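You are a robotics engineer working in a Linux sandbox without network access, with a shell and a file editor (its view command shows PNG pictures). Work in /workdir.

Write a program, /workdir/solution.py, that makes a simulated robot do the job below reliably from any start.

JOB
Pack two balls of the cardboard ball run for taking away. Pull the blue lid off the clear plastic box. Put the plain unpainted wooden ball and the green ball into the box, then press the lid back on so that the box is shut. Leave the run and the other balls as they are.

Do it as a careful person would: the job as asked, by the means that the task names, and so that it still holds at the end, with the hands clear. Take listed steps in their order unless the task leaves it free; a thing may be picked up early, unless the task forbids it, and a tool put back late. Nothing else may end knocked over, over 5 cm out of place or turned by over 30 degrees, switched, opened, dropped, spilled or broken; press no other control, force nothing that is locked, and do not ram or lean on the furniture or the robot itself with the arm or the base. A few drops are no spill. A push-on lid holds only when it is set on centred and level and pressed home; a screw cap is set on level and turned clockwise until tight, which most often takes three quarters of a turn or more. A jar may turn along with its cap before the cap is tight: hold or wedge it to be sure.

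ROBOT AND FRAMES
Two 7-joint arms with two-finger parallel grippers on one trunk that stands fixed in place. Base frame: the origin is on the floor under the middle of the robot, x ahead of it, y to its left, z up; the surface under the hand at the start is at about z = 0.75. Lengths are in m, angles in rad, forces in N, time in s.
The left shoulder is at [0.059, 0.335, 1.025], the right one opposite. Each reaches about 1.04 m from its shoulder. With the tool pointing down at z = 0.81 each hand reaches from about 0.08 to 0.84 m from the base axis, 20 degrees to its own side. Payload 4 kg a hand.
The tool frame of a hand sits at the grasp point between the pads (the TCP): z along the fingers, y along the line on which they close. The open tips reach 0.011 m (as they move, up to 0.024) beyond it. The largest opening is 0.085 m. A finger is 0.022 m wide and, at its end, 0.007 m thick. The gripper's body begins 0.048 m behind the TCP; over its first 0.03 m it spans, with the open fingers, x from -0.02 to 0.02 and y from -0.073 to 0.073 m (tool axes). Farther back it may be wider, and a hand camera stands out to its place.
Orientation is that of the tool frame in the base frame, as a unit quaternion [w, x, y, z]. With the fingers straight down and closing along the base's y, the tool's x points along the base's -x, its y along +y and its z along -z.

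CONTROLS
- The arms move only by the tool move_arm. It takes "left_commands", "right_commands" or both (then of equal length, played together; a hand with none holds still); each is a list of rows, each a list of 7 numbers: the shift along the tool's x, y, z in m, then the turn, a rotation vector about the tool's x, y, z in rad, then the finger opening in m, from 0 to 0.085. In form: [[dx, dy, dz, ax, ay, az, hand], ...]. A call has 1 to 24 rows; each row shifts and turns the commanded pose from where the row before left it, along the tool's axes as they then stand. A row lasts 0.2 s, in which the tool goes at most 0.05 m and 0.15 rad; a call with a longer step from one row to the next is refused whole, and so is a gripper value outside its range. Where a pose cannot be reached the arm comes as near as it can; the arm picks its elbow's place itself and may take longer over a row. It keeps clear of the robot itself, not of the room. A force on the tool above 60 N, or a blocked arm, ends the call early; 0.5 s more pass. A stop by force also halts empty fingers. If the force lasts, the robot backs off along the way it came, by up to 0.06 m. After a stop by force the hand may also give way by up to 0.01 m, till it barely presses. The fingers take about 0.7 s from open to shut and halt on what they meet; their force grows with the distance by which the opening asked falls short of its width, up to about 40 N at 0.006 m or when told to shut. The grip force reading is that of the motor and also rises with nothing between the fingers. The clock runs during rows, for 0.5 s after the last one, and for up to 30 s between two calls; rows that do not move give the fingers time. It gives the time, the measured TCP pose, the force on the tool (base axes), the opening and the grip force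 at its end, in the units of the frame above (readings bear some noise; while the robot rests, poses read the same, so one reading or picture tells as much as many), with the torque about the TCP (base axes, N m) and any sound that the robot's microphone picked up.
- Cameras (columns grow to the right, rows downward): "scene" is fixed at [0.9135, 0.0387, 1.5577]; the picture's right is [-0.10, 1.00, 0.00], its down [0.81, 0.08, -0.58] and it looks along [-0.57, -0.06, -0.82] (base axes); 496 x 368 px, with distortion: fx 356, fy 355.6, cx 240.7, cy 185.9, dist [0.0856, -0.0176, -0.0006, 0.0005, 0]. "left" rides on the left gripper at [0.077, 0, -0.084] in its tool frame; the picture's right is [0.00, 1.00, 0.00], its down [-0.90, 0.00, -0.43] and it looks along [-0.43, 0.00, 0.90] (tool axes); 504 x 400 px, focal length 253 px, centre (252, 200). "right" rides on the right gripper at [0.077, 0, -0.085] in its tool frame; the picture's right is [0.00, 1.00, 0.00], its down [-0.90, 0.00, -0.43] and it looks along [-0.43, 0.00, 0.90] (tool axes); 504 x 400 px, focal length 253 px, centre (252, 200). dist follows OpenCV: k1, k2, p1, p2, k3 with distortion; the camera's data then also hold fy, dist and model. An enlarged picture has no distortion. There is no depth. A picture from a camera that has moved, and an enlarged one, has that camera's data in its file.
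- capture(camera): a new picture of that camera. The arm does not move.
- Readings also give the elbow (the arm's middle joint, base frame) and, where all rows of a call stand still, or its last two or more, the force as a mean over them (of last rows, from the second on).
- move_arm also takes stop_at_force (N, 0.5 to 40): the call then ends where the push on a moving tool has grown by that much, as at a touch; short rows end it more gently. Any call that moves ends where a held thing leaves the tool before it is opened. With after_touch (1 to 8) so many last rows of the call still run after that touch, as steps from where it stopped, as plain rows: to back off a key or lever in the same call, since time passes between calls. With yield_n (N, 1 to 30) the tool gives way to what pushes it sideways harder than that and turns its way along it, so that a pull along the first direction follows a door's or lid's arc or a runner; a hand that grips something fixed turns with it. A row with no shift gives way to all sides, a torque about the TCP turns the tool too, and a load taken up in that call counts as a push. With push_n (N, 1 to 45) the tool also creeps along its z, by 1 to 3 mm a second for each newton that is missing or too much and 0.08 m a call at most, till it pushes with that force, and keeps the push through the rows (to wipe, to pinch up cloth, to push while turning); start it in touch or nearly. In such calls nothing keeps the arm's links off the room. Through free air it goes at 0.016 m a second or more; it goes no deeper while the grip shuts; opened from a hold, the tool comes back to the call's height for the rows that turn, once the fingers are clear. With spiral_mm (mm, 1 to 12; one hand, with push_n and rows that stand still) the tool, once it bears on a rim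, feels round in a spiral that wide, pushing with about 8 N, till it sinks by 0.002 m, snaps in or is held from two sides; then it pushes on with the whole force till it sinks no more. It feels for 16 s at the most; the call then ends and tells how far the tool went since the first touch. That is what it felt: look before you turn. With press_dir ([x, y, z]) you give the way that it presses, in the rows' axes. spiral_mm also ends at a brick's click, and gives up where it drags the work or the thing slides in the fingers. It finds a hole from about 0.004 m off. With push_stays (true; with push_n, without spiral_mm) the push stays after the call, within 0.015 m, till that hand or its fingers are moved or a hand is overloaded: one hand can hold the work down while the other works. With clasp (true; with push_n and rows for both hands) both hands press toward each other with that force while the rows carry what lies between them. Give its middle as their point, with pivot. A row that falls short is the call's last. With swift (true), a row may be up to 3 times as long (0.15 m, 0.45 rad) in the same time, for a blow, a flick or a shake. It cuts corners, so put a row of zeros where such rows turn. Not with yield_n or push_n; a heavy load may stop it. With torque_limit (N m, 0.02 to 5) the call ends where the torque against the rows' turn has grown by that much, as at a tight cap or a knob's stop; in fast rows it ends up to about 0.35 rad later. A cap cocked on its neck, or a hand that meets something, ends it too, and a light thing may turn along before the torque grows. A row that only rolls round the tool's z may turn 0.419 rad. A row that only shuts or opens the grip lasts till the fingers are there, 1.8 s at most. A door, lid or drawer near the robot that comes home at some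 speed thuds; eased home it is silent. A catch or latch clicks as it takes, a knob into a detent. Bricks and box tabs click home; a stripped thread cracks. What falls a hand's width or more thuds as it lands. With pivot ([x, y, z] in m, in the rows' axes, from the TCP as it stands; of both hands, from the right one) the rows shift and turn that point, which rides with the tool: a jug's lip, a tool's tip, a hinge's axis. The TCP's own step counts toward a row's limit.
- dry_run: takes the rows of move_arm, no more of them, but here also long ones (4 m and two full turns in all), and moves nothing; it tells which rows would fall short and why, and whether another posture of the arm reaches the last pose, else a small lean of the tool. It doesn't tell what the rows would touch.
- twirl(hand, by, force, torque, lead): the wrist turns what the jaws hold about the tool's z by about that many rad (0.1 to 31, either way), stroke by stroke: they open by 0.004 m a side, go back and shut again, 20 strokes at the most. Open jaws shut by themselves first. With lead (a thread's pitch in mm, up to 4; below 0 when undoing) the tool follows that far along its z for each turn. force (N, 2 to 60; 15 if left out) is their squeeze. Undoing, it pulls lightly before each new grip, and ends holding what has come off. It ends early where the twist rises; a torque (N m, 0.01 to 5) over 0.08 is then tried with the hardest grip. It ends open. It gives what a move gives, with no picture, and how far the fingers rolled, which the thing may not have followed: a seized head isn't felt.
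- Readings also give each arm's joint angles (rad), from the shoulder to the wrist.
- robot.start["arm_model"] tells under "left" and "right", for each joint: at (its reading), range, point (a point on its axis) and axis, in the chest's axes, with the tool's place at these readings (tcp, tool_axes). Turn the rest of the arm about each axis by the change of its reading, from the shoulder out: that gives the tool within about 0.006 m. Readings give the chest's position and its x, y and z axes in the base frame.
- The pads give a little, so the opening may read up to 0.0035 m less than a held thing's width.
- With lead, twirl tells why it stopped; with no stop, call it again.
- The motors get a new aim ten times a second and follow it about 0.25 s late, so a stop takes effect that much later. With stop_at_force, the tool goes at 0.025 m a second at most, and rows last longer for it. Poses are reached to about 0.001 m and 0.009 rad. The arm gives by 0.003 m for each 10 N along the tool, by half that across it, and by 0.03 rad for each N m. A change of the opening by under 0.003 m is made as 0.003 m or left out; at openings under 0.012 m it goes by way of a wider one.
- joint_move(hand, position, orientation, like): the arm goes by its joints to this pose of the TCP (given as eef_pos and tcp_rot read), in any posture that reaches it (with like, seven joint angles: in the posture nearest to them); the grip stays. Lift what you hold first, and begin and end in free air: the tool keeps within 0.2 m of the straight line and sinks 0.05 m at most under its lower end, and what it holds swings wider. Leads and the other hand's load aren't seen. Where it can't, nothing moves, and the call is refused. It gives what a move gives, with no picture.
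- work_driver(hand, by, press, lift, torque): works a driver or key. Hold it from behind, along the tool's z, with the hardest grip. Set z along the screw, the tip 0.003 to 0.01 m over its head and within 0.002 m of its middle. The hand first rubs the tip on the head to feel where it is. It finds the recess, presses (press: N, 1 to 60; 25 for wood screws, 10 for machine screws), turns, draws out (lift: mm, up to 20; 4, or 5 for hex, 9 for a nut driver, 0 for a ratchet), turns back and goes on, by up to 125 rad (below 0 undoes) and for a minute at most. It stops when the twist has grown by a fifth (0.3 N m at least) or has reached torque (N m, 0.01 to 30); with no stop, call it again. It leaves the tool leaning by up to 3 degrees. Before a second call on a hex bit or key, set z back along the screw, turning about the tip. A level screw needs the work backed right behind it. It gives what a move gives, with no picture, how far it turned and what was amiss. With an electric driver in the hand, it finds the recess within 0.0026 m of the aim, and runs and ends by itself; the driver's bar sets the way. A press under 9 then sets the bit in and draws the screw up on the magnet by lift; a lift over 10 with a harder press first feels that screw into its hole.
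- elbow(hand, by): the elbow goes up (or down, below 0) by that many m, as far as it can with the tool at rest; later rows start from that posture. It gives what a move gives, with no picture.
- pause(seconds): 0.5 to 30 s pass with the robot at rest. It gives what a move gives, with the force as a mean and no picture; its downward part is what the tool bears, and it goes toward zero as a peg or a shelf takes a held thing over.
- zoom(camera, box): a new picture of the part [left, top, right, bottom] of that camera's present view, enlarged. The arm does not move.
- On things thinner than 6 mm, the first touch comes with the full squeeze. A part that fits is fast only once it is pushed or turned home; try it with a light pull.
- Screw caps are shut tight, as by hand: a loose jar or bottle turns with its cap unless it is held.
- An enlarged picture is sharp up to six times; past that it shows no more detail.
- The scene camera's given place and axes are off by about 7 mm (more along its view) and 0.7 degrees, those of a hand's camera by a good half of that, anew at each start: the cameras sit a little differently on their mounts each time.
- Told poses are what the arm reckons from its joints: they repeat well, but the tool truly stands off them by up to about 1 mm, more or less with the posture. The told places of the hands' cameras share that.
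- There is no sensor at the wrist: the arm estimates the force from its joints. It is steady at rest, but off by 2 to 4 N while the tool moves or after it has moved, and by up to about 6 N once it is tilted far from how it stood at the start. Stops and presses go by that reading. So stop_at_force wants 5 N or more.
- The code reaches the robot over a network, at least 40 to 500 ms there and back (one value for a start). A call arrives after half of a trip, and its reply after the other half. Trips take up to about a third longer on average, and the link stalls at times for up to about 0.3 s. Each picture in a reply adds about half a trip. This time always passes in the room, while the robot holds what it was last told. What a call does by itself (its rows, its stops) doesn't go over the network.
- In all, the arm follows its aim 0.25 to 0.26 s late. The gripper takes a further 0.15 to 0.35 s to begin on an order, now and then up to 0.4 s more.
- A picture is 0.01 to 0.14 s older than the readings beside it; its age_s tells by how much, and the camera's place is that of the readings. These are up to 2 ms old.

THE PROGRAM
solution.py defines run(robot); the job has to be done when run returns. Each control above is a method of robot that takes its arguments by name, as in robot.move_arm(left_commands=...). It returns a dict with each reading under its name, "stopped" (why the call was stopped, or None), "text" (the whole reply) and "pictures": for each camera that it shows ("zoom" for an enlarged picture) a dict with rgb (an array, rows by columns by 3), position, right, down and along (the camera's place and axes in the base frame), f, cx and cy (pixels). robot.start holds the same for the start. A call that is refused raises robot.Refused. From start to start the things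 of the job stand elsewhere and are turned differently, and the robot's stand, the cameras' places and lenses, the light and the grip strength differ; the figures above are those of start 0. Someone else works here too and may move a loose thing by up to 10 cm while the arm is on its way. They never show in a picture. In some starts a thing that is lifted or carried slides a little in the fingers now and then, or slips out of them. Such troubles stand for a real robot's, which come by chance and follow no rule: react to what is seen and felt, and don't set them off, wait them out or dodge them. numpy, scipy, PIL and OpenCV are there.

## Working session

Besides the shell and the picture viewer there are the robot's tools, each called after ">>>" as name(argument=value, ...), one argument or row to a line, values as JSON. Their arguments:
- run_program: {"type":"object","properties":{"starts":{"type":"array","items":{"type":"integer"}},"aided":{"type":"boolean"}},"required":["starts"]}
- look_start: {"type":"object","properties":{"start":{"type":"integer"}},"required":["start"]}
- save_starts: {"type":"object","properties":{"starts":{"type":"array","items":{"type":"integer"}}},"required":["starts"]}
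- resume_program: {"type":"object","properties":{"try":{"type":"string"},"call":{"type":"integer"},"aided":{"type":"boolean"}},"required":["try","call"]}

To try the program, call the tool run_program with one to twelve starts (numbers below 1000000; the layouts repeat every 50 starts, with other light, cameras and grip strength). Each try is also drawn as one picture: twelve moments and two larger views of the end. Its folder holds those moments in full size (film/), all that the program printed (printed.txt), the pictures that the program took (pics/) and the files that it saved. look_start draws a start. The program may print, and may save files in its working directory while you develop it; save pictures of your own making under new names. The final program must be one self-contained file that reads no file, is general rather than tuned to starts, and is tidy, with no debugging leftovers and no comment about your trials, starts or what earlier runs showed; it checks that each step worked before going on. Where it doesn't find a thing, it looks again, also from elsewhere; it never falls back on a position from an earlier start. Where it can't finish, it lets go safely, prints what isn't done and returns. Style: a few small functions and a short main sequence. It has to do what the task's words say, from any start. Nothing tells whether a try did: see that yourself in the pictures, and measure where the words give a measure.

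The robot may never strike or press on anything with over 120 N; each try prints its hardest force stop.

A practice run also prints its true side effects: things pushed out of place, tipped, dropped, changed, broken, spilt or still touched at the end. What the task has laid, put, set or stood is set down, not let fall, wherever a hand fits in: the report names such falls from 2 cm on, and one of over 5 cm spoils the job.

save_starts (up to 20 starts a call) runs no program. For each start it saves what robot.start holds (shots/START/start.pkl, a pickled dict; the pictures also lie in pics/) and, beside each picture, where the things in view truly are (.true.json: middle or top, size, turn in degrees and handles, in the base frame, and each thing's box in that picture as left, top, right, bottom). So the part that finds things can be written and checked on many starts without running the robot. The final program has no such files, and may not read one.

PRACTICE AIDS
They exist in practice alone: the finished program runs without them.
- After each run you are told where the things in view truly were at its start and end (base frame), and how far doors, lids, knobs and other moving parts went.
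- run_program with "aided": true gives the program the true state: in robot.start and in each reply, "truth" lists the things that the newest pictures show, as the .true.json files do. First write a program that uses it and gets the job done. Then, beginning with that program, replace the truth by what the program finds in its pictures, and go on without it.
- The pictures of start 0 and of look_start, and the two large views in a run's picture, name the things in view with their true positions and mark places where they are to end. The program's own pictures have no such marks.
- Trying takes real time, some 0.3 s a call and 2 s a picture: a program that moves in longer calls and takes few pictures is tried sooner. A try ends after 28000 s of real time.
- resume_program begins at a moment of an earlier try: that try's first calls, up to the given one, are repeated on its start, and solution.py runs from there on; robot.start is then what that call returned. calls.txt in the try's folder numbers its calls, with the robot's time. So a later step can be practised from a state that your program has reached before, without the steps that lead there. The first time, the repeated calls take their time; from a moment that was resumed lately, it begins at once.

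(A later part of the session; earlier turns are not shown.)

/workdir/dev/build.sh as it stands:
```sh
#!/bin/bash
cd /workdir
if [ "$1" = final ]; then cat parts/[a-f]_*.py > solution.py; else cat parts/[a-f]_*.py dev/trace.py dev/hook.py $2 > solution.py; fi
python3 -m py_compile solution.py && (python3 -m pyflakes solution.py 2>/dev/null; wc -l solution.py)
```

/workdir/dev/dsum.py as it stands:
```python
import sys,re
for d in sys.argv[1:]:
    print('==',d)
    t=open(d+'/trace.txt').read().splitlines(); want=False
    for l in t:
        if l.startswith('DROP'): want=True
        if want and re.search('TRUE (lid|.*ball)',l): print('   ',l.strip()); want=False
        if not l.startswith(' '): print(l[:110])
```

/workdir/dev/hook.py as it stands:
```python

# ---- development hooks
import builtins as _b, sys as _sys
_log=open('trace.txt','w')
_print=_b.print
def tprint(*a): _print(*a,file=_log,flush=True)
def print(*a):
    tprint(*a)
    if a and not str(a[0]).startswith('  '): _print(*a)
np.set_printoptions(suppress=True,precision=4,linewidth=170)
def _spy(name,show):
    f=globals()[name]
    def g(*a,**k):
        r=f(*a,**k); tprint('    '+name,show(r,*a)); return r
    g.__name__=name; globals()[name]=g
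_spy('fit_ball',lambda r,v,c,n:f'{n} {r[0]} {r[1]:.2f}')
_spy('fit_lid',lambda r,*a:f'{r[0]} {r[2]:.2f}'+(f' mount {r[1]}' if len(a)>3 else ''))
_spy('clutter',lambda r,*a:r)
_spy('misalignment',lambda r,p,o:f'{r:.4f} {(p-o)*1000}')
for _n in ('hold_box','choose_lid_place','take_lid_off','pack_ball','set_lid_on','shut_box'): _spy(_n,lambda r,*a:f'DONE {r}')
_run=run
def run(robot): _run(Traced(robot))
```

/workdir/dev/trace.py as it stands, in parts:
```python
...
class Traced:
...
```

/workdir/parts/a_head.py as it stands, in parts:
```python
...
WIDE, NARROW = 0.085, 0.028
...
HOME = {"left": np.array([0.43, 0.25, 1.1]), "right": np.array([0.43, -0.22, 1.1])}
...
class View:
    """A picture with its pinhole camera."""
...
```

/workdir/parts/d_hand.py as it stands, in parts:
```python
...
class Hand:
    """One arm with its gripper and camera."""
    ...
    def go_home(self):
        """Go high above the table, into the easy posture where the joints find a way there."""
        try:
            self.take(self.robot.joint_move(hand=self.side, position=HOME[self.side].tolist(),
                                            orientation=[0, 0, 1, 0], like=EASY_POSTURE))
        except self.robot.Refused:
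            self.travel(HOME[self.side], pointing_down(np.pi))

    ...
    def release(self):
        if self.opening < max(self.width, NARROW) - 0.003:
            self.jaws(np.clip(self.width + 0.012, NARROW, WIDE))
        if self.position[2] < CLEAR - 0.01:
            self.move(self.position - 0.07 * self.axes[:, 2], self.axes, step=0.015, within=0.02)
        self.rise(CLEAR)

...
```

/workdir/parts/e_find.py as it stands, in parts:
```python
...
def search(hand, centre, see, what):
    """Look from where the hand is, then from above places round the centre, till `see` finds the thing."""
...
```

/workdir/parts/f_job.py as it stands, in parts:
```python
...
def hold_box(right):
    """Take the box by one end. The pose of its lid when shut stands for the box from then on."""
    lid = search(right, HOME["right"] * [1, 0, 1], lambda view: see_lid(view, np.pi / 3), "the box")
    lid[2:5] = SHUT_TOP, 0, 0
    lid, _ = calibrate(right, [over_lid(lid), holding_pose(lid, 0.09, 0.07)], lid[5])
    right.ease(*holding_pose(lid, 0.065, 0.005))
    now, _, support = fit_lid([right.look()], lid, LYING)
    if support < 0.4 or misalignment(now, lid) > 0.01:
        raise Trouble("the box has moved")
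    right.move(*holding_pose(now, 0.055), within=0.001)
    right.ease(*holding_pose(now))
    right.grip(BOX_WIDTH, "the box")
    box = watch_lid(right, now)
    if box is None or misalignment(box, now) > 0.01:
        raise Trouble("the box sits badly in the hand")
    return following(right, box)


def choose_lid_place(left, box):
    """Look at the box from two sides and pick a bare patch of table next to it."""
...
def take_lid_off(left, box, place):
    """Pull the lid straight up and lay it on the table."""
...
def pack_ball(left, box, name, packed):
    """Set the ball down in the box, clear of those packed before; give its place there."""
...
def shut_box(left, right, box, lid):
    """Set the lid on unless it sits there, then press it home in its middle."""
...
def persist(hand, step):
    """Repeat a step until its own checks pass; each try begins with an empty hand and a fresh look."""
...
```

```bash
cd /workdir; grep 'fit_ball wood' runs/02[6-8]_*/trace.txt | awk '$NF>0.58 && $NF<0.81'; echo; grep 'fit_ball wood' runs/03[3-9]_*/trace.txt | awk '$NF<0.81' ; grep 'fit_ball green' runs/03[3-9]_*/trace.txt | awk '$NF<0.81'; python3 - <<'EOF'
import ast,re
src=''.join(open(f'/workdir/parts/{p}').read() for p in ['a_head.py','b_lid.py','c_ball.py','d_hand.py','e_find.py','f_job.py'])
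t=ast.parse(src)
names=set()
for n in ast.walk(t):
    if isinstance(n,(ast.FunctionDef,ast.ClassDef)): names.add(n.name)
    if isinstance(n,ast.Name) and isinstance(n.ctx,ast.Store) and n.id.isupper(): names.add(n.id)
    if isinstance(n,(ast.Import,ast.ImportFrom)):
        for a in n.names: names.add(a.asname or a.name)
for n in sorted(names):
    c=len(re.findall(r'\b'+n+r'\b',src))
    if c<2: print('unused',n)
print(max(len(l) for l in src.splitlines()))
EOF
```

```text
runs/026_start9/trace.txt:    fit_ball wooden ball [ 0.7139 -0.0445  0.7885] 0.61
runs/026_start9/trace.txt:    fit_ball wooden ball [0.9478 0.0934 0.7823] 0.64
runs/027_start20/trace.txt:    fit_ball wooden ball [0.8207 0.0569 0.7062] 0.77
runs/027_start20/trace.txt:    fit_ball wooden ball [0.8201 0.0559 0.7056] 0.70
runs/027_start20/trace.txt:    fit_ball wooden ball [0.7582 0.0572 0.7064] 0.74
runs/027_start20/trace.txt:    fit_ball wooden ball [ 0.8589 -0.1292  0.7736] 0.59
runs/027_start20/trace.txt:    fit_ball wooden ball [0.8212 0.0556 0.706 ] 0.64
runs/027_start20/trace.txt:    fit_ball wooden ball [0.8207 0.0565 0.7053] 0.69
runs/027_start20/trace.txt:    fit_ball wooden ball [0.8224 0.057  0.7056] 0.75
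runs/027_start20/trace.txt:    fit_ball wooden ball [ 0.8917 -0.1491  0.7423] 0.60
runs/027_start20/trace.txt:    fit_ball wooden ball [0.821  0.0566 0.7051] 0.71
runs/027_start20/trace.txt:    fit_ball wooden ball [0.8226 0.0555 0.7046] 0.60
runs/027_start20/trace.txt:    fit_ball wooden ball [0.6521 0.0497 0.8272] 0.59

runs/034_start25/trace.txt:    fit_ball wooden ball [ 0.4261 -0.0577  0.7594] 0.80
runs/034_start27/trace.txt:    fit_ball wooden ball [ 0.7139 -0.0372  0.7798] 0.80
runs/035_start22/trace.txt:    fit_ball wooden ball [0.4922 0.113  0.7628] 0.48
runs/035_start22/trace.txt:    fit_ball wooden ball [0.489  0.1893 0.769 ] 0.47
runs/035_start24/trace.txt:    fit_ball wooden ball [0.4384 0.1142 0.7721] 0.47
runs/035_start24/trace.txt:    fit_ball wooden ball [0.4362 0.19   0.7758] 0.47
runs/035_start24/trace.txt:    fit_ball wooden ball [ 0.5254 -0.0001  0.7874] 0.54
runs/035_start29/trace.txt:    fit_ball wooden ball [0.4504 0.19   0.7413] 0.49
runs/035_start29/trace.txt:    fit_ball wooden ball [0.4411 0.1105 0.7577] 0.48
runs/039_start57/trace.txt:    fit_ball wooden ball [0.45   0.0633 0.7565] 0.47
runs/035_start25/trace.txt:    fit_ball green ball [0.6126 0.0235 0.7489] 0.62
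unused __init__
unused run
113
```

```bash
cd /workdir; cat > dev/e20.py <<'EOF'
_fake={'n':0,'d':np.zeros(3),'on':False}
_look,_closer=Hand.look,Hand.look_closer
def _sh(v): return View(v.rgb,v.position+_fake['d'],v.axes,v.f,v.centre) if _fake['on'] else v
def _l(self):
    _fake['on']=_fake['n']>0; _fake['n']-=1
    return _sh(_look(self))
def _c(self,view,point): return _sh(_closer(self,view,point))
Hand.look,Hand.look_closer=_l,_c
def run(robot):
    robot=Traced(robot)
    rng=np.random.default_rng(int(abs(robot.start['left_eef_pos'][0]*1e4+robot.start['right_eef_pos'][1]*1e7)))
    left, right = Hand(robot, "left"), Hand(robot, "right")
    left.go_home(); right.go_home()
    globals()['print']=tprint
    def fake(n,lo=0.02,hi=0.1,a=None):
        a=rng.uniform(0,2*np.pi) if a is None else a; r=rng.uniform(lo,hi)
        _fake.update(n=n,d=r*np.array([np.cos(a),np.sin(a),0])); tprint('CYCLE',n,_fake['d'])
    try:
        for n in (1,2,3,4,4):
            fake(n,a=rng.uniform(np.pi,2*np.pi) if n>2 else None)
            box = persist(right, lambda: hold_box(right)); tprint('held',box())
            right.release(); right.opening=WIDE; right.go_home()
        box = persist(right, lambda: hold_box(right))
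        place = persist(left, lambda: choose_lid_place(left, box()))
        lid = persist(left, lambda: take_lid_off(left, box(), place))
        packed=[persist(left, lambda: pack_ball(left, box(), 'wooden ball', []))]
        fake(2,hi=0.05,a=rng.uniform(-1,1))
        persist(left, lambda: pack_ball(left, box(), 'green ball', packed))
        fake(3,hi=0.05,a=rng.uniform(1.5,3))
        persist(left, lambda: shut_box(left, right, box(), lid))
        _print('ok')
    except Trouble as t:
        _print('FAILED',t)
EOF
dev/build.sh dev dev/e20.py
```

```text
867 solution.py
```

>>> run_program(
  starts=[61,62,63],
  aided=true,
)

```text
start 61: the program ran to its end; ended at 408 s after 233 calls; force stops 0; side effects: none; picture: runs/040_start61/film.png
truly, at the start (base frame, m): stock box middle [0.45, -0.15, 0.78], turned -90.0 degrees; wooden ball middle [0.724, -0.043, 0.778], turned -90.0 degrees; green ball middle [0.464, 0.065, 0.759], turned 41.0 degrees; space key middle [0.625, 0.254, 0.854], slid to -0.0 (shut 0.0, open 0.002); alt key middle [0.589, 0.306, 0.854], slid to -0.0 (shut 0.0, open 0.002); left arrow key middle [0.661, 0.203, 0.854], slid to -0.0 (shut 0.0, open 0.002); fn key middle [0.577, 0.323, 0.854], slid to -0.0 (shut 0.0, open 0.002); up arrow key middle [0.673, 0.186, 0.854], slid to -0.0 (shut 0.0, open 0.002); ctrl key middle [0.565, 0.34, 0.854], slid to -0.0 (shut 0.0, open 0.002); B key middle [0.642, 0.269, 0.854], slid to -0.0 (shut 0.0, open 0.002); V key middle [0.633, 0.283, 0.854], slid to -0.0 (shut 0.0, open 0.002); N key middle [0.652, 0.256, 0.854], slid to -0.0 (shut 0.0, open 0.002); C key middle [0.623, 0.296, 0.854], slid to -0.0 (shut 0.0, open 0.002); M key middle [0.661, 0.242, 0.854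], slid to -0.0 (shut 0.0, open 0.002); down arrow key middle [0.684, 0.169, 0.854], slid to -0.0 (shut 0.0, open 0.002); X key middle [0.613, 0.31, 0.854], slid to -0.0 (shut 0.0, open 0.002)
truly, at the end (base frame, m): stock box middle [0.441, 0.084, 0.78], turned -86.0 degrees; wooden ball middle [0.724, -0.043, 0.778], turned -90.0 degrees; green ball middle [0.488, 0.105, 0.759], turned 99.0 degrees; lid middle [0.441, 0.084, 0.809], turned -86.0 degrees; carrying handle middle [0.627, 0.192, 0.793], turned to 0.0 degrees (shut 0.0, open 90.0); ctrl key middle [0.565, 0.34, 0.854], slid to -0.0 (shut 0.0, open 0.002); fn key middle [0.577, 0.323, 0.854], slid to -0.0 (shut 0.0, open 0.002); alt key middle [0.589, 0.306, 0.854], slid to -0.0 (shut 0.0, open 0.002); down arrow key middle [0.684, 0.169, 0.854], slid to -0.0 (shut 0.0, open 0.002); right arrow key middle [0.696, 0.152, 0.854], slid to -0.0 (shut 0.0, open 0.002); up arrow key middle [0.673, 0.186, 0.854], slid to -0.0 (shut 0.0, open 0.002); left arrow key middle [0.661, 0.203, 0.854], slid to -0.0 (shut 0.0, open 0.002); left shift key middle [0.588, 0.346, 0.854], slid to -0.0 (shut 0.0, open 0.002); Z key middle [0.604, 0.324, 0.854], slid to -0.0 (shut 0.0, open 0.002); X key middle [0.613, 0.31, 0.854], slid to -0.0 (shut 0.0, open 0.002); space key middle [0.625, 0.254, 0.854], slid to -0.0 (shut 0.0, open 0.002)
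truly, parts that move: space key slides from 0 (shut) to 2 (open) mm: -0 at the start, -0 to -0 on the way, -0 at the end; alt key slides from 0 (shut) to 2 (open) mm: -0 at the start, -0 to -0 on the way, -0 at the end; left arrow key slides from 0 (shut) to 2 (open) mm: -0 at the start, -0 to -0 on the way, -0 at the end; fn key slides from 0 (shut) to 2 (open) mm: -0 at the start, -0 to -0 on the way, -0 at the end; up arrow key slides from 0 (shut) to 2 (open) mm: -0 at the start, -0 to -0 on the way, -0 at the end; ctrl key slides from 0 (shut) to 2 (open) mm: -0 at the start, -0 to -0 on the way, -0 at the end; B key slides from 0 (shut) to 2 (open) mm: -0 at the start, -0 to -0 on the way, -0 at the end; V key slides from 0 (shut) to 2 (open) mm: -0 at the start, -0 to -0 on the way, -0 at the end
FAILED a step failed 8 times

start 62: the program ran to its end; ended at 383 s after 231 calls; force stops 0; side effects: none; picture: runs/040_start62/film.png
truly, at the start (base frame, m): stock box middle [0.45, -0.1, 0.78], turned -90.0 degrees; wooden ball middle [0.724, 0.008, 0.778], turned -90.0 degrees; green ball middle [0.532, -0.034, 0.759], turned -113.0 degrees; lid middle [0.45, -0.1, 0.809], turned -90.0 degrees; up arrow key middle [0.673, 0.236, 0.854], slid to -0.0 (shut 0.0, open 0.002); left arrow key middle [0.661, 0.253, 0.854], slid to -0.0 (shut 0.0, open 0.002); down arrow key middle [0.684, 0.219, 0.854], slid to -0.0 (shut 0.0, open 0.002); right arrow key middle [0.696, 0.202, 0.854], slid to -0.0 (shut 0.0, open 0.002); space key middle [0.625, 0.305, 0.854], slid to -0.0 (shut 0.0, open 0.002); cardboard ball run middle [0.807, -0.219, 0.855], turned -90.0 degrees; slash key middle [0.69, 0.251, 0.854], slid to -0.0 (shut 0.0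, open 0.002); full stop key middle [0.68, 0.265, 0.854], slid to -0.0 (shut 0.0, open 0.002); comma key middle [0.671, 0.278, 0.854], slid to -0.0 (shut 0.0, open 0.002); right shift key middle [0.708, 0.225, 0.854], slid to -0.0 (shut 0.0, open 0.002); M key middle [0.661, 0.292, 0.854], slid to -0.0 (shut 0.0, open 0.002); N key middle [0.652, 0.306, 0.854], slid to -0.0 (shut 0.0, open 0.002)
truly, at the end (base frame, m): stock box middle [0.442, 0.126, 0.78], turned -88.0 degrees; wooden ball middle [0.724, 0.008, 0.778], turned -90.0 degrees; green ball middle [0.532, -0.034, 0.759], turned -113.0 degrees; lid middle [0.442, 0.126, 0.809], turned -88.0 degrees; carrying handle middle [0.627, 0.242, 0.793], turned to 0.0 degrees (shut 0.0, open 90.0); down arrow key middle [0.684, 0.219, 0.854], slid to -0.0 (shut 0.0, open 0.002); right arrow key middle [0.696, 0.202, 0.854], slid to -0.0 (shut 0.0, open 0.002); up arrow key middle [0.673, 0.236, 0.854], slid to -0.0 (shut 0.0, open 0.002); left arrow key middle [0.661, 0.253, 0.854], slid to -0.0 (shut 0.0, open 0.002); alt key middle [0.589, 0.356, 0.854], slid to -0.0 (shut 0.0, open 0.002); fn key middle [0.577, 0.373, 0.854], slid to -0.0 (shut 0.0, open 0.002); ctrl key middle [0.565, 0.39, 0.854], slid to -0.0 (shut 0.0, open 0.002); space key middle [0.625, 0.305, 0.854], slid to -0.0 (shut 0.0, open 0.002); Z key middle [0.604, 0.374, 0.854], slid to -0.0 (shut 0.0, open 0.002); X key middle [0.613, 0.36, 0.854], slid to -0.0 (shut 0.0, open 0.002); left shift key middle [0.588, 0.396, 0.854], slid to -0.0 (shut 0.0, open 0.002)
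truly, parts that move: up arrow key slides from 0 (shut) to 2 (open) mm: -0 at the start, -0 to -0 on the way, -0 at the end; left arrow key slides from 0 (shut) to 2 (open) mm: -0 at the start, -0 to -0 on the way, -0 at the end; down arrow key slides from 0 (shut) to 2 (open) mm: -0 at the start, -0 to -0 on the way, -0 at the end; right arrow key slides from 0 (shut) to 2 (open) mm: -0 at the start, -0 to -0 on the way, -0 at the end; space key slides from 0 (shut) to 2 (open) mm: -0 at the start, -0 to -0 on the way, -0 at the end; slash key slides from 0 (shut) to 2 (open) mm: -0 at the start, -0 to -0 on the way, -0 at the end; full stop key slides from 0 (shut) to 2 (open) mm: -0 at the start, -0 to -0 on the way, -0 at the end; comma key slides from 0 (shut) to 2 (open) mm: -0 at the start, -0 to -0 on the way, -0 at the end
FAILED a step failed 8 times

start 63: the program ran to its end; ended at 363 s after 229 calls; force stops 0; side effects: none; picture: runs/040_start63/film.png
truly, at the start (base frame, m): stock box middle [0.45, -0.15, 0.78], turned -90.0 degrees; wooden ball middle [0.724, -0.042, 0.778], turned -90.0 degrees; green ball middle [0.601, -0.159, 0.759], turned -118.0 degrees; lid middle [0.45, -0.15, 0.809], turned -90.0 degrees; craft stick middle [0.495, -0.55, 0.751], turned -78.0 degrees; space key middle [0.625, 0.255, 0.854], slid to -0.0 (shut 0.0, open 0.002); left arrow key middle [0.661, 0.203, 0.854], slid to -0.0 (shut 0.0, open 0.002); alt key middle [0.589, 0.306, 0.854], slid to -0.0 (shut 0.0, open 0.002); up arrow key middle [0.673, 0.186, 0.854], slid to -0.0 (shut 0.0, open 0.002); fn key middle [0.577, 0.323, 0.854], slid to -0.0 (shut 0.0, open 0.002); down arrow key middle [0.684, 0.169, 0.854], slid to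 -0.0 (shut 0.0, open 0.002); ctrl key middle [0.565, 0.34, 0.854], slid to -0.0 (shut 0.0, open 0.002); blue ball middle [0.558, -0.645, 0.769], turned 90.0 degrees; yellow ball middle [0.532, -0.655, 0.769], turned -90.0 degrees; B key middle [0.642, 0.269, 0.854], slid to -0.0 (shut 0.0, open 0.002); N key middle [0.652, 0.256, 0.854], slid to -0.0 (shut 0.0, open 0.002)
truly, at the end (base frame, m): stock box middle [0.433, 0.112, 0.78], turned -85.0 degrees; wooden ball middle [0.724, -0.042, 0.778], turned -90.0 degrees; green ball middle [0.601, -0.159, 0.759], turned -118.0 degrees; lid middle [0.433, 0.112, 0.809], turned -85.0 degrees; carrying handle middle [0.627, 0.192, 0.793], turned to 0.0 degrees (shut 0.0, open 90.0); up arrow key middle [0.673, 0.186, 0.854], slid to -0.0 (shut 0.0, open 0.002); left arrow key middle [0.661, 0.203, 0.854], slid to -0.0 (shut 0.0, open 0.002); down arrow key middle [0.684, 0.169, 0.854], slid to -0.0 (shut 0.0, open 0.002); ctrl key middle [0.565, 0.34, 0.854], slid to -0.0 (shut 0.0, open 0.002); right arrow key middle [0.696, 0.152, 0.854], slid to -0.0 (shut 0.0, open 0.002); fn key middle [0.577, 0.323, 0.854], slid to -0.0 (shut 0.0, open 0.002); alt key middle [0.589, 0.306, 0.854], slid to -0.0 (shut 0.0, open 0.002); space key middle [0.625, 0.255, 0.854], slid to -0.0 (shut 0.0, open 0.002); left shift key middle [0.588, 0.346, 0.854], slid to -0.0 (shut 0.0, open 0.002); Z key middle [0.604, 0.324, 0.854], slid to -0.0 (shut 0.0, open 0.002); X key middle [0.613, 0.31, 0.854], slid to -0.0 (shut 0.0, open 0.002)
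truly, parts that move: space key slides from 0 (shut) to 2 (open) mm: -0 at the start, -0 to -0 on the way, -0 at the end; left arrow key slides from 0 (shut) to 2 (open) mm: -0 at the start, -0 to -0 on the way, -0 at the end; alt key slides from 0 (shut) to 2 (open) mm: -0 at the start, -0 to -0 on the way, -0 at the end; up arrow key slides from 0 (shut) to 2 (open) mm: -0 at the start, -0 to -0 on the way, -0 at the end; fn key slides from 0 (shut) to 2 (open) mm: -0 at the start, -0 to -0 on the way, -0 at the end; down arrow key slides from 0 (shut) to 2 (open) mm: -0 at the start, -0 to -0 on the way, -0 at the end; ctrl key slides from 0 (shut) to 2 (open) mm: -0 at the start, -0 to -0 on the way, -0 at the end; B key slides from 0 (shut) to 2 (open) mm: -0 at the start, -0 to -0 on the way, -0 at the end
FAILED a step failed 8 times
```

```bash
cd /workdir; python3 dev/dsum.py runs/040_*; awk '/CYCLE 4/{f=1} f' runs/040_start62/trace.txt | cut -c1-180 | head -90
```

```text
== runs/040_start61
CYCLE 1 [-0.038   0.0293  0.    ]
held [ 0.4497 -0.1498  0.8179  0.0005  0.0031  1.5679]
CYCLE 2 [-0.0057 -0.033   0.    ]
Try 1: the views of the lid disagree.
held [ 0.4489 -0.149   0.818  -0.0013  0.0016  1.562 ]
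CYCLE 3 [ 0.0167 -0.0221  0.    ]
Try 1: the box has moved.
held [ 0.449  -0.1483  0.8177 -0.0004  0.0004  1.5574]
CYCLE 4 [ 0.0071 -0.0204  0.    ]
Try 1: the right hand did not get hold of the box.
Try 2: the right hand did not get hold of the box.
Try 3: the right hand did not get hold of the box.
Try 4: the right hand did not get hold of the box.
Try 5: the right hand did not get hold of the box.
Try 6: the right hand did not get hold of the box.
Try 7: the right hand did not get hold of the box.
Try 8: the right hand did not get hold of the box.
== runs/040_start62
CYCLE 1 [-0.0237  0.018   0.    ]
held [ 0.4502 -0.099   0.8182  0.0007  0.0015  1.577 ]
CYCLE 2 [-0.0254 -0.0155  0.    ]
Try 1: the views of the lid disagree.
held [ 0.4502 -0.0979  0.818   0.0001  0.0022  1.5769]
CYCLE 3 [-0.0103 -0.0553  0.    ]
Try 1: the box has moved.
held [ 0.4501 -0.0975  0.8182  0.0007  0.003   1.5754]
CYCLE 4 [-0.0533 -0.061   0.    ]
Try 1: the right hand did not get hold of the box.
Try 2: the right hand did not get hold of the box.
Try 3: the right hand did not get hold of the box.
Try 4: the right hand did not get hold of the box.
Try 5: the right hand did not get hold of the box.
Try 6: the right hand did not get hold of the box.
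Try 7: the right hand did not get hold of the box.
Try 8: the right hand did not get hold of the box.
== runs/040_start63
CYCLE 1 [0.0177 0.0605 0.    ]
held [ 0.4507 -0.1489  0.8172 -0.0018 -0.001   1.5719]
CYCLE 2 [-0.0676  0.0123  0.    ]
Try 1: the views of the lid disagree.
held [ 0.4513 -0.1482  0.8174 -0.0016 -0.0004  1.5703]
CYCLE 3 [ 0.033  -0.0066  0.    ]
Try 1: the box has moved.
held [ 0.4512 -0.1475  0.8176 -0.001  -0.0001  1.5732]
CYCLE 4 [ 0.0539 -0.0045  0.    ]
Try 1: the right hand did not get hold of the box.
Try 2: the right hand did not get hold of the box.
Try 3: the right hand did not get hold of the box.
Try 4: the right hand did not get hold of the box.
Try 5: the right hand did not get hold of the box.
Try 6: the right hand did not get hold of the box.
Try 7: the right hand did not get hold of the box.
Try 8: the right hand did not get hold of the box.
CYCLE 4 [-0.0533 -0.061   0.    ]
  #96 PIC right right
    fit_lid [ 0.3962 -0.1587  0.8165  0.0027 -0.0059  1.5775] 0.88
    fit_lid [ 0.3963 -0.1587  0.8163  0.0018 -0.0068  1.5778] 0.88
    fit_lid [ 0.3963 -0.1587  0.8164  0.0059 -0.0066  1.5777] 0.88
    fit_lid [ 0.3962 -0.1587  0.8162 -0.0025 -0.0068  1.5779] 0.88
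    fit_lid [ 0.3962 -0.1586  0.8167  0.     -0.      1.5761] 0.88
  #97 t=155.2 r [0.4202, -0.1392, 0.9478] F=[1, -1, 1] w=0.0850   
  #99 PIC right right
  #100 t=160.6 r [0.3966, -0.3002, 0.8999] F=[1, 0, -2] w=0.0850   
  #101 t=163.6 r [0.3971, -0.3013, 0.8426] F=[0, -1, -2] w=0.0850 {'stop_at_force': 10}  
  #103 PIC right right
    fit_lid [ 0.3961 -0.1589  0.8177 -0.      0.      1.575 ] 0.76 mount [-0.0042  0.0057  0.0087  0.0052 -0.001  -0.    ]
  #104 t=168.8 r [0.397, -0.2759, 0.7776] F=[2, -1, -4] w=0.0850 {'stop_at_force': 10}  
  #106 PIC right right
    fit_lid [ 0.3964 -0.1579  0.8177 -0.      0.      1.5742] 0.75
    misalignment 0.0010 [ 0.2775  0.9809  0.     -0.     -0.     -0.7826]
  #107 t=171.2 r [0.3968, -0.2646, 0.7724] F=[1, -1, -4] w=0.0850   
  #108 t=172.1 r [0.3969, -0.2649, 0.7718] F=[1, -1, -3] w=0.0850   
  #109 t=175.2 r [0.3963, -0.2097, 0.7719] F=[2, -3, -4] w=0.0850 {'stop_at_force': 10}  
  #110 t=176.7 r [0.3963, -0.2097, 0.772] F=[2, -3, -4] w=0.0573   
Try 1: the right hand did not get hold of the box.
  #111 t=178.3 r [0.3964, -0.2762, 0.7963] F=[2, 1, -4] w=0.0573   
  #112 t=180.2 r [0.396, -0.2761, 0.8997] F=[1, -1, -5] w=0.0573   
  #114 PIC right right
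    fit_lid [ 0.4491 -0.0973  0.8173 -0.0056  0.0028  1.5762] 0.79
    fit_lid [ 0.4491 -0.0972  0.8173 -0.0054  0.0026  1.5762] 0.79
    fit_lid [ 0.4491 -0.0972  0.8172 -0.0067  0.0024  1.5765] 0.79
    fit_lid [ 0.4492 -0.0973  0.8172 -0.      0.      1.5764] 0.79
  #115 t=185.7 r [0.4736, -0.0778, 0.9496] F=[0, -2, 0] w=0.0573   
  #117 PIC right right
  #118 t=191.1 r [0.4504, -0.2397, 0.8991] F=[2, 0, -4] w=0.0573   
  #119 t=194.1 r [0.4499, -0.2394, 0.8422] F=[1, -2, -2] w=0.0573 {'stop_at_force': 10}  
  #121 PIC right right
    fit_lid [ 0.4498 -0.0973  0.8177  0.      0.      1.5757] 0.71 mount [-0.0038  0.005   0.0088  0.0037 -0.0003 -0.    ]
  #122 t=199.4 r [0.451, -0.2139, 0.7766] F=[1, -2, -2] w=0.0573 {'stop_at_force': 10}  
  #124 PIC right right
    fit_lid [ 0.4502 -0.0975  0.8177  0.      0.      1.5766] 0.68
    misalignment 0.0005 [ 0.4514 -0.1488  0.     -0.      0.      0.8921]
  #125 t=201.7 r [0.4504, -0.2047, 0.7719] F=[1, -2, -2] w=0.0573   
  #126 t=202.6 r [0.4516, -0.2047, 0.7725] F=[1, -2, -2] w=0.0573   
  #127 t=205.7 r [0.4495, -0.1498, 0.7719] F=[2, -2, -1] w=0.0573 {'stop_at_force': 10}  
  #128 t=206.5 r [0.4495, -0.1498, 0.7719] F=[2, -2, -2] w=0.0573   
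Try 2: the right hand did not get hold of the box.
  #129 t=208.2 r [0.4503, -0.2162, 0.796] F=[1, 0, -3] w=0.0573   
  #130 t=210.1 r [0.4499, -0.2154, 0.8996] F=[1, -1, -4] w=0.0573   
      TRUE stock box [0.449, -0.067, 0.78] -90.0 0
      TRUE lid [0.449, -0.067, 0.809] -90.0 0
  #132 PIC right right
    fit_lid [ 0.4488 -0.0657  0.8178  0.0011  0.0073  1.5778] 0.79
    fit_lid [ 0.4488 -0.0657  0.8178  0.0019  0.0072  1.5777] 0.79
    fit_lid [ 0.4488 -0.0657  0.8178 -0.0001  0.0072  1.578 ] 0.79
    fit_lid [ 0.4488 -0.0656  0.8174 -0.      0.      1.5784] 0.79
  #133 t=215.7 r [0.4744, -0.0445, 0.9476] F=[0, 0, 1] w=0.0573   
  #135 PIC right right
  #136 t=221.0 r [0.4498, -0.208, 0.8996] F=[1, 0, -2] w=0.0573   
  #137 t=224.1 r [0.4504, -0.2065, 0.8412] F=[1, -1, -1] w=0.0573 {'stop_at_force': 10}  
  #139 PIC right right
    fit_lid [ 0.4488 -0.0657  0.8177  0.      0.      1.5762] 0.71 mount [-0.0042  0.0053  0.0091  0.0054  0.0006  0.    ]
  #140 t=229.1 r [0.4491, -0.183, 0.7768] F=[2, -1, -2] w=0.0573 {'stop_at_force': 10}  
  #142 PIC right right
    fit_lid [ 0.449  -0.0659  0.8177  0.      0.      1.5774] 0.68
    misalignment 0.0002 [ 0.2342 -0.2433  0.     -0.      0.      1.1912]
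  #143 t=231.4 r [0.4494, -0.1731, 0.7717] F=[2, -2, -2] w=0.0573   
  #144 t=234.5 r [0.4489, -0.1183, 0.7717] F=[2, -2, -3] w=0.0573 {'stop_at_force': 10}  
  #145 t=235.4 r [0.4487, -0.1183, 0.7718] F=[2, -1, -3] w=0.0573   
Try 3: the right hand did not get hold of the box.
  #146 t=237.0 r [0.4499, -0.1842, 0.7964] F=[3, 0, -4] w=0.0573   
  #147 t=238.9 r [0.4488, -0.184, 0.9001] F=[0, -2, -5] w=0.0573   
      TRUE stock box [0.448, -0.035, 0.78] -90.0 0
      TRUE lid [0.448, -0.035, 0.809] -90.0 0
  #149 PIC right right
    fit_lid [ 0.4477 -0.0341  0.8176  0.0007  0.0058  1.5798] 0.81
    fit_lid [ 0.4477 -0.0341  0.8176  0.0015  0.0057  1.5797] 0.81
    fit_lid [ 0.4477 -0.0341  0.8176 -0.0001  0.0057  1.5799] 0.81
    fit_lid [ 0.4477 -0.034   0.8173  0.      0.      1.5802] 0.80
  #150 t=245.1 r [0.473, -0.0142, 0.947] F=[0, -1, 0] w=0.0573   
  #152 PIC right right
  #153 t=251.2 r [0.4495, -0.1757, 0.9006] F=[2, 0, -4] w=0.0573   
  #154 t=254.2 r [0.4491, -0.1764, 0.8422] F=[1, -1, -2] w=0.0573 {'stop_at_force': 10}  
  #156 PIC right right
    fit_lid [ 0.4476 -0.0344  0.8177  0.      0.      1.5791] 0.71 mount [-0.0042  0.0055  0.0091  0.006   0.0006  0.    ]
  #157 t=259.4 r [0.4491, -0.1512, 0.7765] F=[1, -2, -2] w=0.0573 {'stop_at_force': 10}  
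  #159 PIC right right
    fit_lid [ 0.4479 -0.0342  0.8177 -0.      0.      1.5788] 0.68
    misalignment 0.0003 [ 0.2759  0.1444 -0.     -0.      0.     -0.2735]
  #160 t=261.8 r [0.4486, -0.1405, 0.7719] F=[2, -2, -2] w=0.0573   
  #161 t=264.7 r [0.4484, -0.0865, 0.7726] F=[2, -2, -4] w=0.0573 {'stop_at_force': 10}  
  #162 t=265.6 r [0.4483, -0.0865, 0.7726] F=[2, -2, -4] w=0.0573   
Try 4: the right hand did not get hold of the box.
```

```bash
cd /workdir; python3 - <<'EOF'
p='parts/f_job.py'
s=open(p).read()
old="""    lid = search(right, HOME["right"] * [1, 0, 1], lambda view"""
new="""    right.opening = WIDE
    lid = search(right, HOME["right"] * [1, 0, 1], lambda view"""
assert old in s
open(p,'w').write(s.replace(old,new))
EOF
sed -i 's/for n in (1,2,3,4,4):/for n in (4,4,4):/' dev/e20.py
dev/build.sh dev dev/e20.py
```

```text
868 solution.py
```

>>> run_program(
  starts=[61,62,63,64],
  aided=true,
)

```text
start 61: the program ran to its end; ended at 500 s after 294 calls; force stops 0; side effects: stock box is still touched; picture: runs/041_start61/film.png
truly, at the start (base frame, m): stock box middle [0.45, -0.15, 0.78], turned -90.0 degrees; wooden ball middle [0.724, -0.043, 0.778], turned -90.0 degrees; green ball middle [0.464, 0.065, 0.759], turned 41.0 degrees; space key middle [0.625, 0.254, 0.854], slid to -0.0 (shut 0.0, open 0.002); alt key middle [0.589, 0.306, 0.854], slid to -0.0 (shut 0.0, open 0.002); left arrow key middle [0.661, 0.203, 0.854], slid to -0.0 (shut 0.0, open 0.002); fn key middle [0.577, 0.323, 0.854], slid to -0.0 (shut 0.0, open 0.002); up arrow key middle [0.673, 0.186, 0.854], slid to -0.0 (shut 0.0, open 0.002); ctrl key middle [0.565, 0.34, 0.854], slid to -0.0 (shut 0.0, open 0.002); B key middle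 [0.642, 0.269, 0.854], slid to -0.0 (shut 0.0, open 0.002); V key middle [0.633, 0.283, 0.854], slid to -0.0 (shut 0.0, open 0.002); N key middle [0.652, 0.256, 0.854], slid to -0.0 (shut 0.0, open 0.002); C key middle [0.623, 0.296, 0.854], slid to -0.0 (shut 0.0, open 0.002); M key middle [0.661, 0.242, 0.854], slid to -0.0 (shut 0.0, open 0.002); down arrow key middle [0.684, 0.169, 0.854], slid to -0.0 (shut 0.0, open 0.002); X key middle [0.613, 0.31, 0.854], slid to -0.0 (shut 0.0, open 0.002)
truly, at the end (base frame, m): stock box middle [0.464, -0.125, 0.78], turned -80.0 degrees; wooden ball middle [0.458, -0.098, 0.763], turned -76.0 degrees; green ball middle [0.465, -0.136, 0.763], turned 177.0 degrees; lid middle [0.464, -0.125, 0.809], turned -80.0 degrees; cardboard ball run middle [0.807, -0.27, 0.855], turned -90.0 degrees; right arrow key middle [0.696, 0.152, 0.854], slid to -0.0 (shut 0.0, open 0.002); down arrow key middle [0.684, 0.169, 0.854], slid to -0.0 (shut 0.0, open 0.002); carrying handle middle [0.627, 0.192, 0.793], turned to 0.0 degrees (shut 0.0, open 90.0); craft stick middle [0.495, -0.55, 0.751], turned -78.0 degrees; up arrow key middle [0.673, 0.186, 0.854], slid to -0.0 (shut 0.0, open 0.002); left arrow key middle [0.661, 0.203, 0.854], slid to -0.0 (shut 0.0, open 0.002); right shift key middle [0.708, 0.175, 0.854], slid to -0.0 (shut 0.0, open 0.002); slash key middle [0.69, 0.201, 0.854], slid to -0.0 (shut 0.0, open 0.002); full stop key middle [0.68, 0.215, 0.854], slid to -0.0 (shut 0.0, open 0.002); enter key middle [0.729, 0.185, 0.854], slid to -0.0 (shut 0.0, open 0.002); comma key middle [0.671, 0.228, 0.854], slid to -0.0 (shut 0.0, open 0.002)
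truly, parts that move: space key slides from 0 (shut) to 2 (open) mm: -0 at the start, -0 to -0 on the way, -0 at the end; alt key slides from 0 (shut) to 2 (open) mm: -0 at the start, -0 to -0 on the way, -0 at the end; left arrow key slides from 0 (shut) to 2 (open) mm: -0 at the start, -0 to -0 on the way, -0 at the end; fn key slides from 0 (shut) to 2 (open) mm: -0 at the start, -0 to -0 on the way, -0 at the end; up arrow key slides from 0 (shut) to 2 (open) mm: -0 at the start, -0 to -0 on the way, -0 at the end; ctrl key slides from 0 (shut) to 2 (open) mm: -0 at the start, -0 to -0 on the way, -0 at the end; B key slides from 0 (shut) to 2 (open) mm: -0 at the start, -0 to -0 on the way, -0 at the end; V key slides from 0 (shut) to 2 (open) mm: -0 at the start, -0 to -0 on the way, -0 at the end
ok

start 62: the program ran to its end; ended at 453 s after 286 calls; force stops 0; side effects: stock box is still touched; picture: runs/041_start62/film.png
truly, at the start (base frame, m): stock box middle [0.45, -0.1, 0.78], turned -90.0 degrees; wooden ball middle [0.724, 0.008, 0.778], turned -90.0 degrees; green ball middle [0.532, -0.034, 0.759], turned -113.0 degrees; lid middle [0.45, -0.1, 0.809], turned -90.0 degrees; up arrow key middle [0.673, 0.236, 0.854], slid to -0.0 (shut 0.0, open 0.002); left arrow key middle [0.661, 0.253, 0.854], slid to -0.0 (shut 0.0, open 0.002); down arrow key middle [0.684, 0.219, 0.854], slid to -0.0 (shut 0.0, open 0.002); right arrow key middle [0.696, 0.202, 0.854], slid to -0.0 (shut 0.0, open 0.002); space key middle [0.625, 0.305, 0.854], slid to -0.0 (shut 0.0, open 0.002); cardboard ball run middle [0.807, -0.219, 0.855], turned -90.0 degrees; slash key middle [0.69, 0.251, 0.854], slid to -0.0 (shut 0.0,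 open 0.002); full stop key middle [0.68, 0.265, 0.854], slid to -0.0 (shut 0.0, open 0.002); comma key middle [0.671, 0.278, 0.854], slid to -0.0 (shut 0.0, open 0.002); right shift key middle [0.708, 0.225, 0.854], slid to -0.0 (shut 0.0, open 0.002); M key middle [0.661, 0.292, 0.854], slid to -0.0 (shut 0.0, open 0.002); N key middle [0.652, 0.306, 0.854], slid to -0.0 (shut 0.0, open 0.002)
truly, at the end (base frame, m): stock box middle [0.451, -0.085, 0.78], turned -90.0 degrees; wooden ball middle [0.45, -0.055, 0.764], turned -85.0 degrees; green ball middle [0.449, -0.095, 0.764], turned -99.0 degrees; lid middle [0.451, -0.085, 0.809], turned -90.0 degrees; cardboard ball run middle [0.808, -0.22, 0.855], turned -90.0 degrees; right arrow key middle [0.696, 0.202, 0.854], slid to -0.0 (shut 0.0, open 0.002); carrying handle middle [0.627, 0.242, 0.793], turned to 0.0 degrees (shut 0.0, open 90.0); down arrow key middle [0.684, 0.219, 0.854], slid to -0.0 (shut 0.0, open 0.002); up arrow key middle [0.673, 0.236, 0.854], slid to -0.0 (shut 0.0, open 0.002); left arrow key middle [0.661, 0.253, 0.854], slid to -0.0 (shut 0.0, open 0.002); right shift key middle [0.708, 0.225, 0.854], slid to -0.0 (shut 0.0, open 0.002); slash key middle [0.69, 0.251, 0.854], slid to -0.0 (shut 0.0, open 0.002); full stop key middle [0.68, 0.265, 0.854], slid to -0.0 (shut 0.0, open 0.002); enter key middle [0.729, 0.235, 0.854], slid to -0.0 (shut 0.0, open 0.002); comma key middle [0.671, 0.278, 0.854], slid to -0.0 (shut 0.0, open 0.002); space key middle [0.625, 0.305, 0.854], slid to -0.0 (shut 0.0, open 0.002)
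truly, parts that move: up arrow key slides from 0 (shut) to 2 (open) mm: -0 at the start, -0 to -0 on the way, -0 at the end; left arrow key slides from 0 (shut) to 2 (open) mm: -0 at the start, -0 to -0 on the way, -0 at the end; down arrow key slides from 0 (shut) to 2 (open) mm: -0 at the start, -0 to -0 on the way, -0 at the end; right arrow key slides from 0 (shut) to 2 (open) mm: -0 at the start, -0 to -0 on the way, -0 at the end; space key slides from 0 (shut) to 2 (open) mm: -0 at the start, -0 to -0 on the way, -0 at the end; slash key slides from 0 (shut) to 2 (open) mm: -0 at the start, -0 to -0 on the way, -0 at the end; full stop key slides from 0 (shut) to 2 (open) mm: -0 at the start, -0 to -0 on the way, -0 at the end; comma key slides from 0 (shut) to 2 (open) mm: -0 at the start, -0 to -0 on the way, -0 at the end
ok

start 63: the program ran to its end; ended at 422 s after 275 calls; force stops 0; side effects: stock box is still touched; picture: runs/041_start63/film.png
truly, at the start (base frame, m): stock box middle [0.45, -0.15, 0.78], turned -90.0 degrees; wooden ball middle [0.724, -0.042, 0.778], turned -90.0 degrees; green ball middle [0.601, -0.159, 0.759], turned -118.0 degrees; lid middle [0.45, -0.15, 0.809], turned -90.0 degrees; craft stick middle [0.495, -0.55, 0.751], turned -78.0 degrees; space key middle [0.625, 0.255, 0.854], slid to -0.0 (shut 0.0, open 0.002); left arrow key middle [0.661, 0.203, 0.854], slid to -0.0 (shut 0.0, open 0.002); alt key middle [0.589, 0.306, 0.854], slid to -0.0 (shut 0.0, open 0.002); up arrow key middle [0.673, 0.186, 0.854], slid to -0.0 (shut 0.0, open 0.002); fn key middle [0.577, 0.323, 0.854], slid to -0.0 (shut 0.0, open 0.002); down arrow key middle [0.684, 0.169, 0.854], slid to -0.0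 (shut 0.0, open 0.002); ctrl key middle [0.565, 0.34, 0.854], slid to -0.0 (shut 0.0, open 0.002); blue ball middle [0.558, -0.645, 0.769], turned 90.0 degrees; yellow ball middle [0.532, -0.655, 0.769], turned -90.0 degrees; B key middle [0.642, 0.269, 0.854], slid to -0.0 (shut 0.0, open 0.002); N key middle [0.652, 0.256, 0.854], slid to -0.0 (shut 0.0, open 0.002)
truly, at the end (base frame, m): stock box middle [0.46, -0.099, 0.78], turned -93.0 degrees; wooden ball middle [0.464, -0.071, 0.764], turned -93.0 degrees; green ball middle [0.461, -0.11, 0.764], turned -87.0 degrees; lid middle [0.46, -0.099, 0.809], turned -93.0 degrees; right arrow key middle [0.696, 0.152, 0.854], slid to -0.0 (shut 0.0, open 0.002); carrying handle middle [0.627, 0.192, 0.793], turned to 0.0 degrees (shut 0.0, open 90.0); down arrow key middle [0.684, 0.169, 0.854], slid to -0.0 (shut 0.0, open 0.002); up arrow key middle [0.673, 0.186, 0.854], slid to -0.0 (shut 0.0, open 0.002); left arrow key middle [0.661, 0.203, 0.854], slid to -0.0 (shut 0.0, open 0.002); right shift key middle [0.708, 0.175, 0.854], slid to -0.0 (shut 0.0, open 0.002); slash key middle [0.69, 0.201, 0.854], slid to -0.0 (shut 0.0, open 0.002); full stop key middle [0.68, 0.215, 0.854], slid to -0.0 (shut 0.0, open 0.002); cardboard ball run middle [0.807, -0.27, 0.855], turned -90.0 degrees; comma key middle [0.671, 0.228, 0.854], slid to -0.0 (shut 0.0, open 0.002); space key middle [0.625, 0.255, 0.854], slid to -0.0 (shut 0.0, open 0.002); enter key middle [0.729, 0.185, 0.854], slid to -0.0 (shut 0.0, open 0.002)
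truly, parts that move: space key slides from 0 (shut) to 2 (open) mm: -0 at the start, -0 to -0 on the way, -0 at the end; left arrow key slides from 0 (shut) to 2 (open) mm: -0 at the start, -0 to -0 on the way, -0 at the end; alt key slides from 0 (shut) to 2 (open) mm: -0 at the start, -0 to -0 on the way, -0 at the end; up arrow key slides from 0 (shut) to 2 (open) mm: -0 at the start, -0 to -0 on the way, -0 at the end; fn key slides from 0 (shut) to 2 (open) mm: -0 at the start, -0 to -0 on the way, -0 at the end; down arrow key slides from 0 (shut) to 2 (open) mm: -0 at the start, -0 to -0 on the way, -0 at the end; ctrl key slides from 0 (shut) to 2 (open) mm: -0 at the start, -0 to -0 on the way, -0 at the end; B key slides from 0 (shut) to 2 (open) mm: -0 at the start, -0 to -0 on the way, -0 at the end
ok

start 64: the program ran to its end; ended at 486 s after 275 calls; force stops 0; side effects: stock box is still touched; picture: runs/041_start64/film.png
truly, at the start (base frame, m): stock box middle [0.45, -0.05, 0.78], turned -90.0 degrees; wooden ball middle [0.724, 0.057, 0.778], turned -90.0 degrees; green ball middle [0.638, -0.01, 0.759], turned -114.0 degrees; lid middle [0.45, -0.05, 0.809], turned -90.0 degrees; craft stick middle [0.495, -0.45, 0.751], turned -78.0 degrees; up arrow key middle [0.673, 0.286, 0.854], slid to -0.0 (shut 0.0, open 0.002); down arrow key middle [0.685, 0.269, 0.854], slid to -0.0 (shut 0.0, open 0.002); left arrow key middle [0.661, 0.303, 0.854], slid to -0.0 (shut 0.0, open 0.002); right arrow key middle [0.696, 0.252, 0.854], slid to -0.0 (shut 0.0, open 0.002); cardboard ball run middle [0.807, -0.169, 0.855], turned -90.0 degrees; space key middle [0.625, 0.354, 0.854], slid to -0.0 (shut 0.0, open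 0.002); slash key middle [0.69, 0.301, 0.854], slid to -0.0 (shut 0.0, open 0.002); full stop key middle [0.68, 0.315, 0.854], slid to -0.0 (shut 0.0, open 0.002); right shift key middle [0.708, 0.275, 0.854], slid to -0.0 (shut 0.0, open 0.002); comma key middle [0.671, 0.328, 0.854], slid to -0.0 (shut 0.0, open 0.002); M key middle [0.661, 0.342, 0.854], slid to -0.0 (shut 0.0, open 0.002)
truly, at the end (base frame, m): stock box middle [0.458, 0.026, 0.78], turned -78.0 degrees; wooden ball middle [0.461, 0.055, 0.764], turned -122.0 degrees; green ball middle [0.464, 0.016, 0.764], turned -82.0 degrees; lid middle [0.458, 0.026, 0.809], turned -78.0 degrees; right arrow key middle [0.696, 0.252, 0.854], slid to -0.0 (shut 0.0, open 0.002); carrying handle middle [0.627, 0.292, 0.793], turned to 0.0 degrees (shut 0.0, open 90.0); down arrow key middle [0.685, 0.269, 0.854], slid to -0.0 (shut 0.0, open 0.002); up arrow key middle [0.673, 0.286, 0.854], slid to -0.0 (shut 0.0, open 0.002); left arrow key middle [0.661, 0.303, 0.854], slid to -0.0 (shut 0.0, open 0.002); right shift key middle [0.708, 0.275, 0.854], slid to -0.0 (shut 0.0, open 0.002); slash key middle [0.69, 0.301, 0.854], slid to -0.0 (shut 0.0, open 0.002); full stop key middle [0.68, 0.315, 0.854], slid to -0.0 (shut 0.0, open 0.002); space key middle [0.625, 0.354, 0.854], slid to -0.0 (shut 0.0, open 0.002); comma key middle [0.671, 0.328, 0.854], slid to -0.0 (shut 0.0, open 0.002); enter key middle [0.729, 0.285, 0.854], slid to -0.0 (shut 0.0, open 0.002); M key middle [0.661, 0.342, 0.854], slid to -0.0 (shut 0.0, open 0.002)
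truly, parts that move: up arrow key slides from 0 (shut) to 2 (open) mm: -0 at the start, -0 to -0 on the way, -0 at the end; down arrow key slides from 0 (shut) to 2 (open) mm: -0 at the start, -0 to -0 on the way, -0 at the end; left arrow key slides from 0 (shut) to 2 (open) mm: -0 at the start, -0 to -0 on the way, -0 at the end; right arrow key slides from 0 (shut) to 2 (open) mm: -0 at the start, -0 to -0 on the way, -0 at the end; space key slides from 0 (shut) to 2 (open) mm: -0 at the start, -0 to -0 on the way, -0 at the end; slash key slides from 0 (shut) to 2 (open) mm: -0 at the start, -0 to -0 on the way, -0 at the end; full stop key slides from 0 (shut) to 2 (open) mm: -0 at the start, -0 to -0 on the way, -0 at the end; right shift key slides from 0 (shut) to 2 (open) mm: -0 at the start, -0 to -0 on the way, -0 at the end
ok
```

```bash
cd /workdir; python3 dev/dsum.py runs/041_*
```

```text
== runs/041_start61
CYCLE 4 [-0.0155 -0.0454  0.    ]
Try 1: the right hand did not get hold of the box.
held [ 0.4496 -0.1494  0.8176 -0.0009  0.0008  1.5675]
CYCLE 4 [ 0.0216 -0.0256  0.    ]
Try 1: the right hand did not get hold of the box.
held [ 0.4571 -0.1366  0.8177 -0.001   0.0012  1.6678]
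CYCLE 4 [ 0.0167 -0.0221  0.    ]
Try 1: the right hand did not get hold of the box.
held [ 0.464  -0.1247  0.8177 -0.0008  0.0014  1.7528]
CYCLE 2 [0.0201 0.0044 0.    ]
Try 1: the left hand did not get hold of the green ball.
CYCLE 3 [-0.0233  0.0288  0.    ]
Try 1: the left hand did not get hold of the lid's rim.
== runs/041_start62
CYCLE 4 [-0.0095 -0.0282  0.    ]
Try 1: the right hand did not get hold of the box.
held [ 0.4457 -0.0924  0.818  -0.0005  0.0025  1.5189]
CYCLE 4 [ 0.0081 -0.0287  0.    ]
Try 1: the right hand did not get hold of the box.
held [ 0.4504 -0.0854  0.8182  0.0001  0.0034  1.5753]
CYCLE 4 [-0.0103 -0.0553  0.    ]
Try 1: the right hand did not get hold of the box.
held [ 0.4507 -0.0849  0.818   0.0001  0.0022  1.5721]
CYCLE 2 [ 0.0385 -0.0189  0.    ]
CYCLE 3 [-0.0314  0.0358  0.    ]
Try 1: the left hand did not get hold of the lid's rim.
== runs/041_start63
CYCLE 4 [-0.0504 -0.0378  0.    ]
Try 1: the right hand did not get hold of the box.
held [ 0.4481 -0.1404  0.8174 -0.0016 -0.0017  1.4934]
CYCLE 4 [-0.0062 -0.0684  0.    ]
Try 1: the right hand did not get hold of the box.
held [ 0.4486 -0.1396  0.8172 -0.0014 -0.0008  1.4973]
CYCLE 4 [ 0.033  -0.0066  0.    ]
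Try 1: the right hand did not get hold of the box.
held [ 0.461  -0.0976  0.8176  0.0005 -0.0006  1.5121]
CYCLE 2 [0.0191 0.0266 0.    ]
CYCLE 3 [-0.0018  0.0205  0.    ]
Try 1: the left hand did not get hold of the lid's rim.
== runs/041_start64
CYCLE 4 [ 0.0497 -0.0168  0.    ]
Try 1: the right hand did not get hold of the box.
held [ 0.4539 -0.0223  0.8172  0.0056 -0.0009  1.657 ]
CYCLE 4 [ 0.0379 -0.0288  0.    ]
Try 1: the right hand did not get hold of the box.
held [ 0.4569 -0.0085  0.8172  0.0052 -0.001   1.7199]
CYCLE 4 [ 0.039  -0.0053  0.    ]
Try 1: the right hand did not get hold of the box.
held [ 0.457   0.026   0.8174  0.0048 -0.0012  1.7629]
CYCLE 2 [0.0238 0.0334 0.    ]
CYCLE 3 [-0.004   0.0268  0.    ]
Try 1: the left hand did not get hold of the lid's rim.
```

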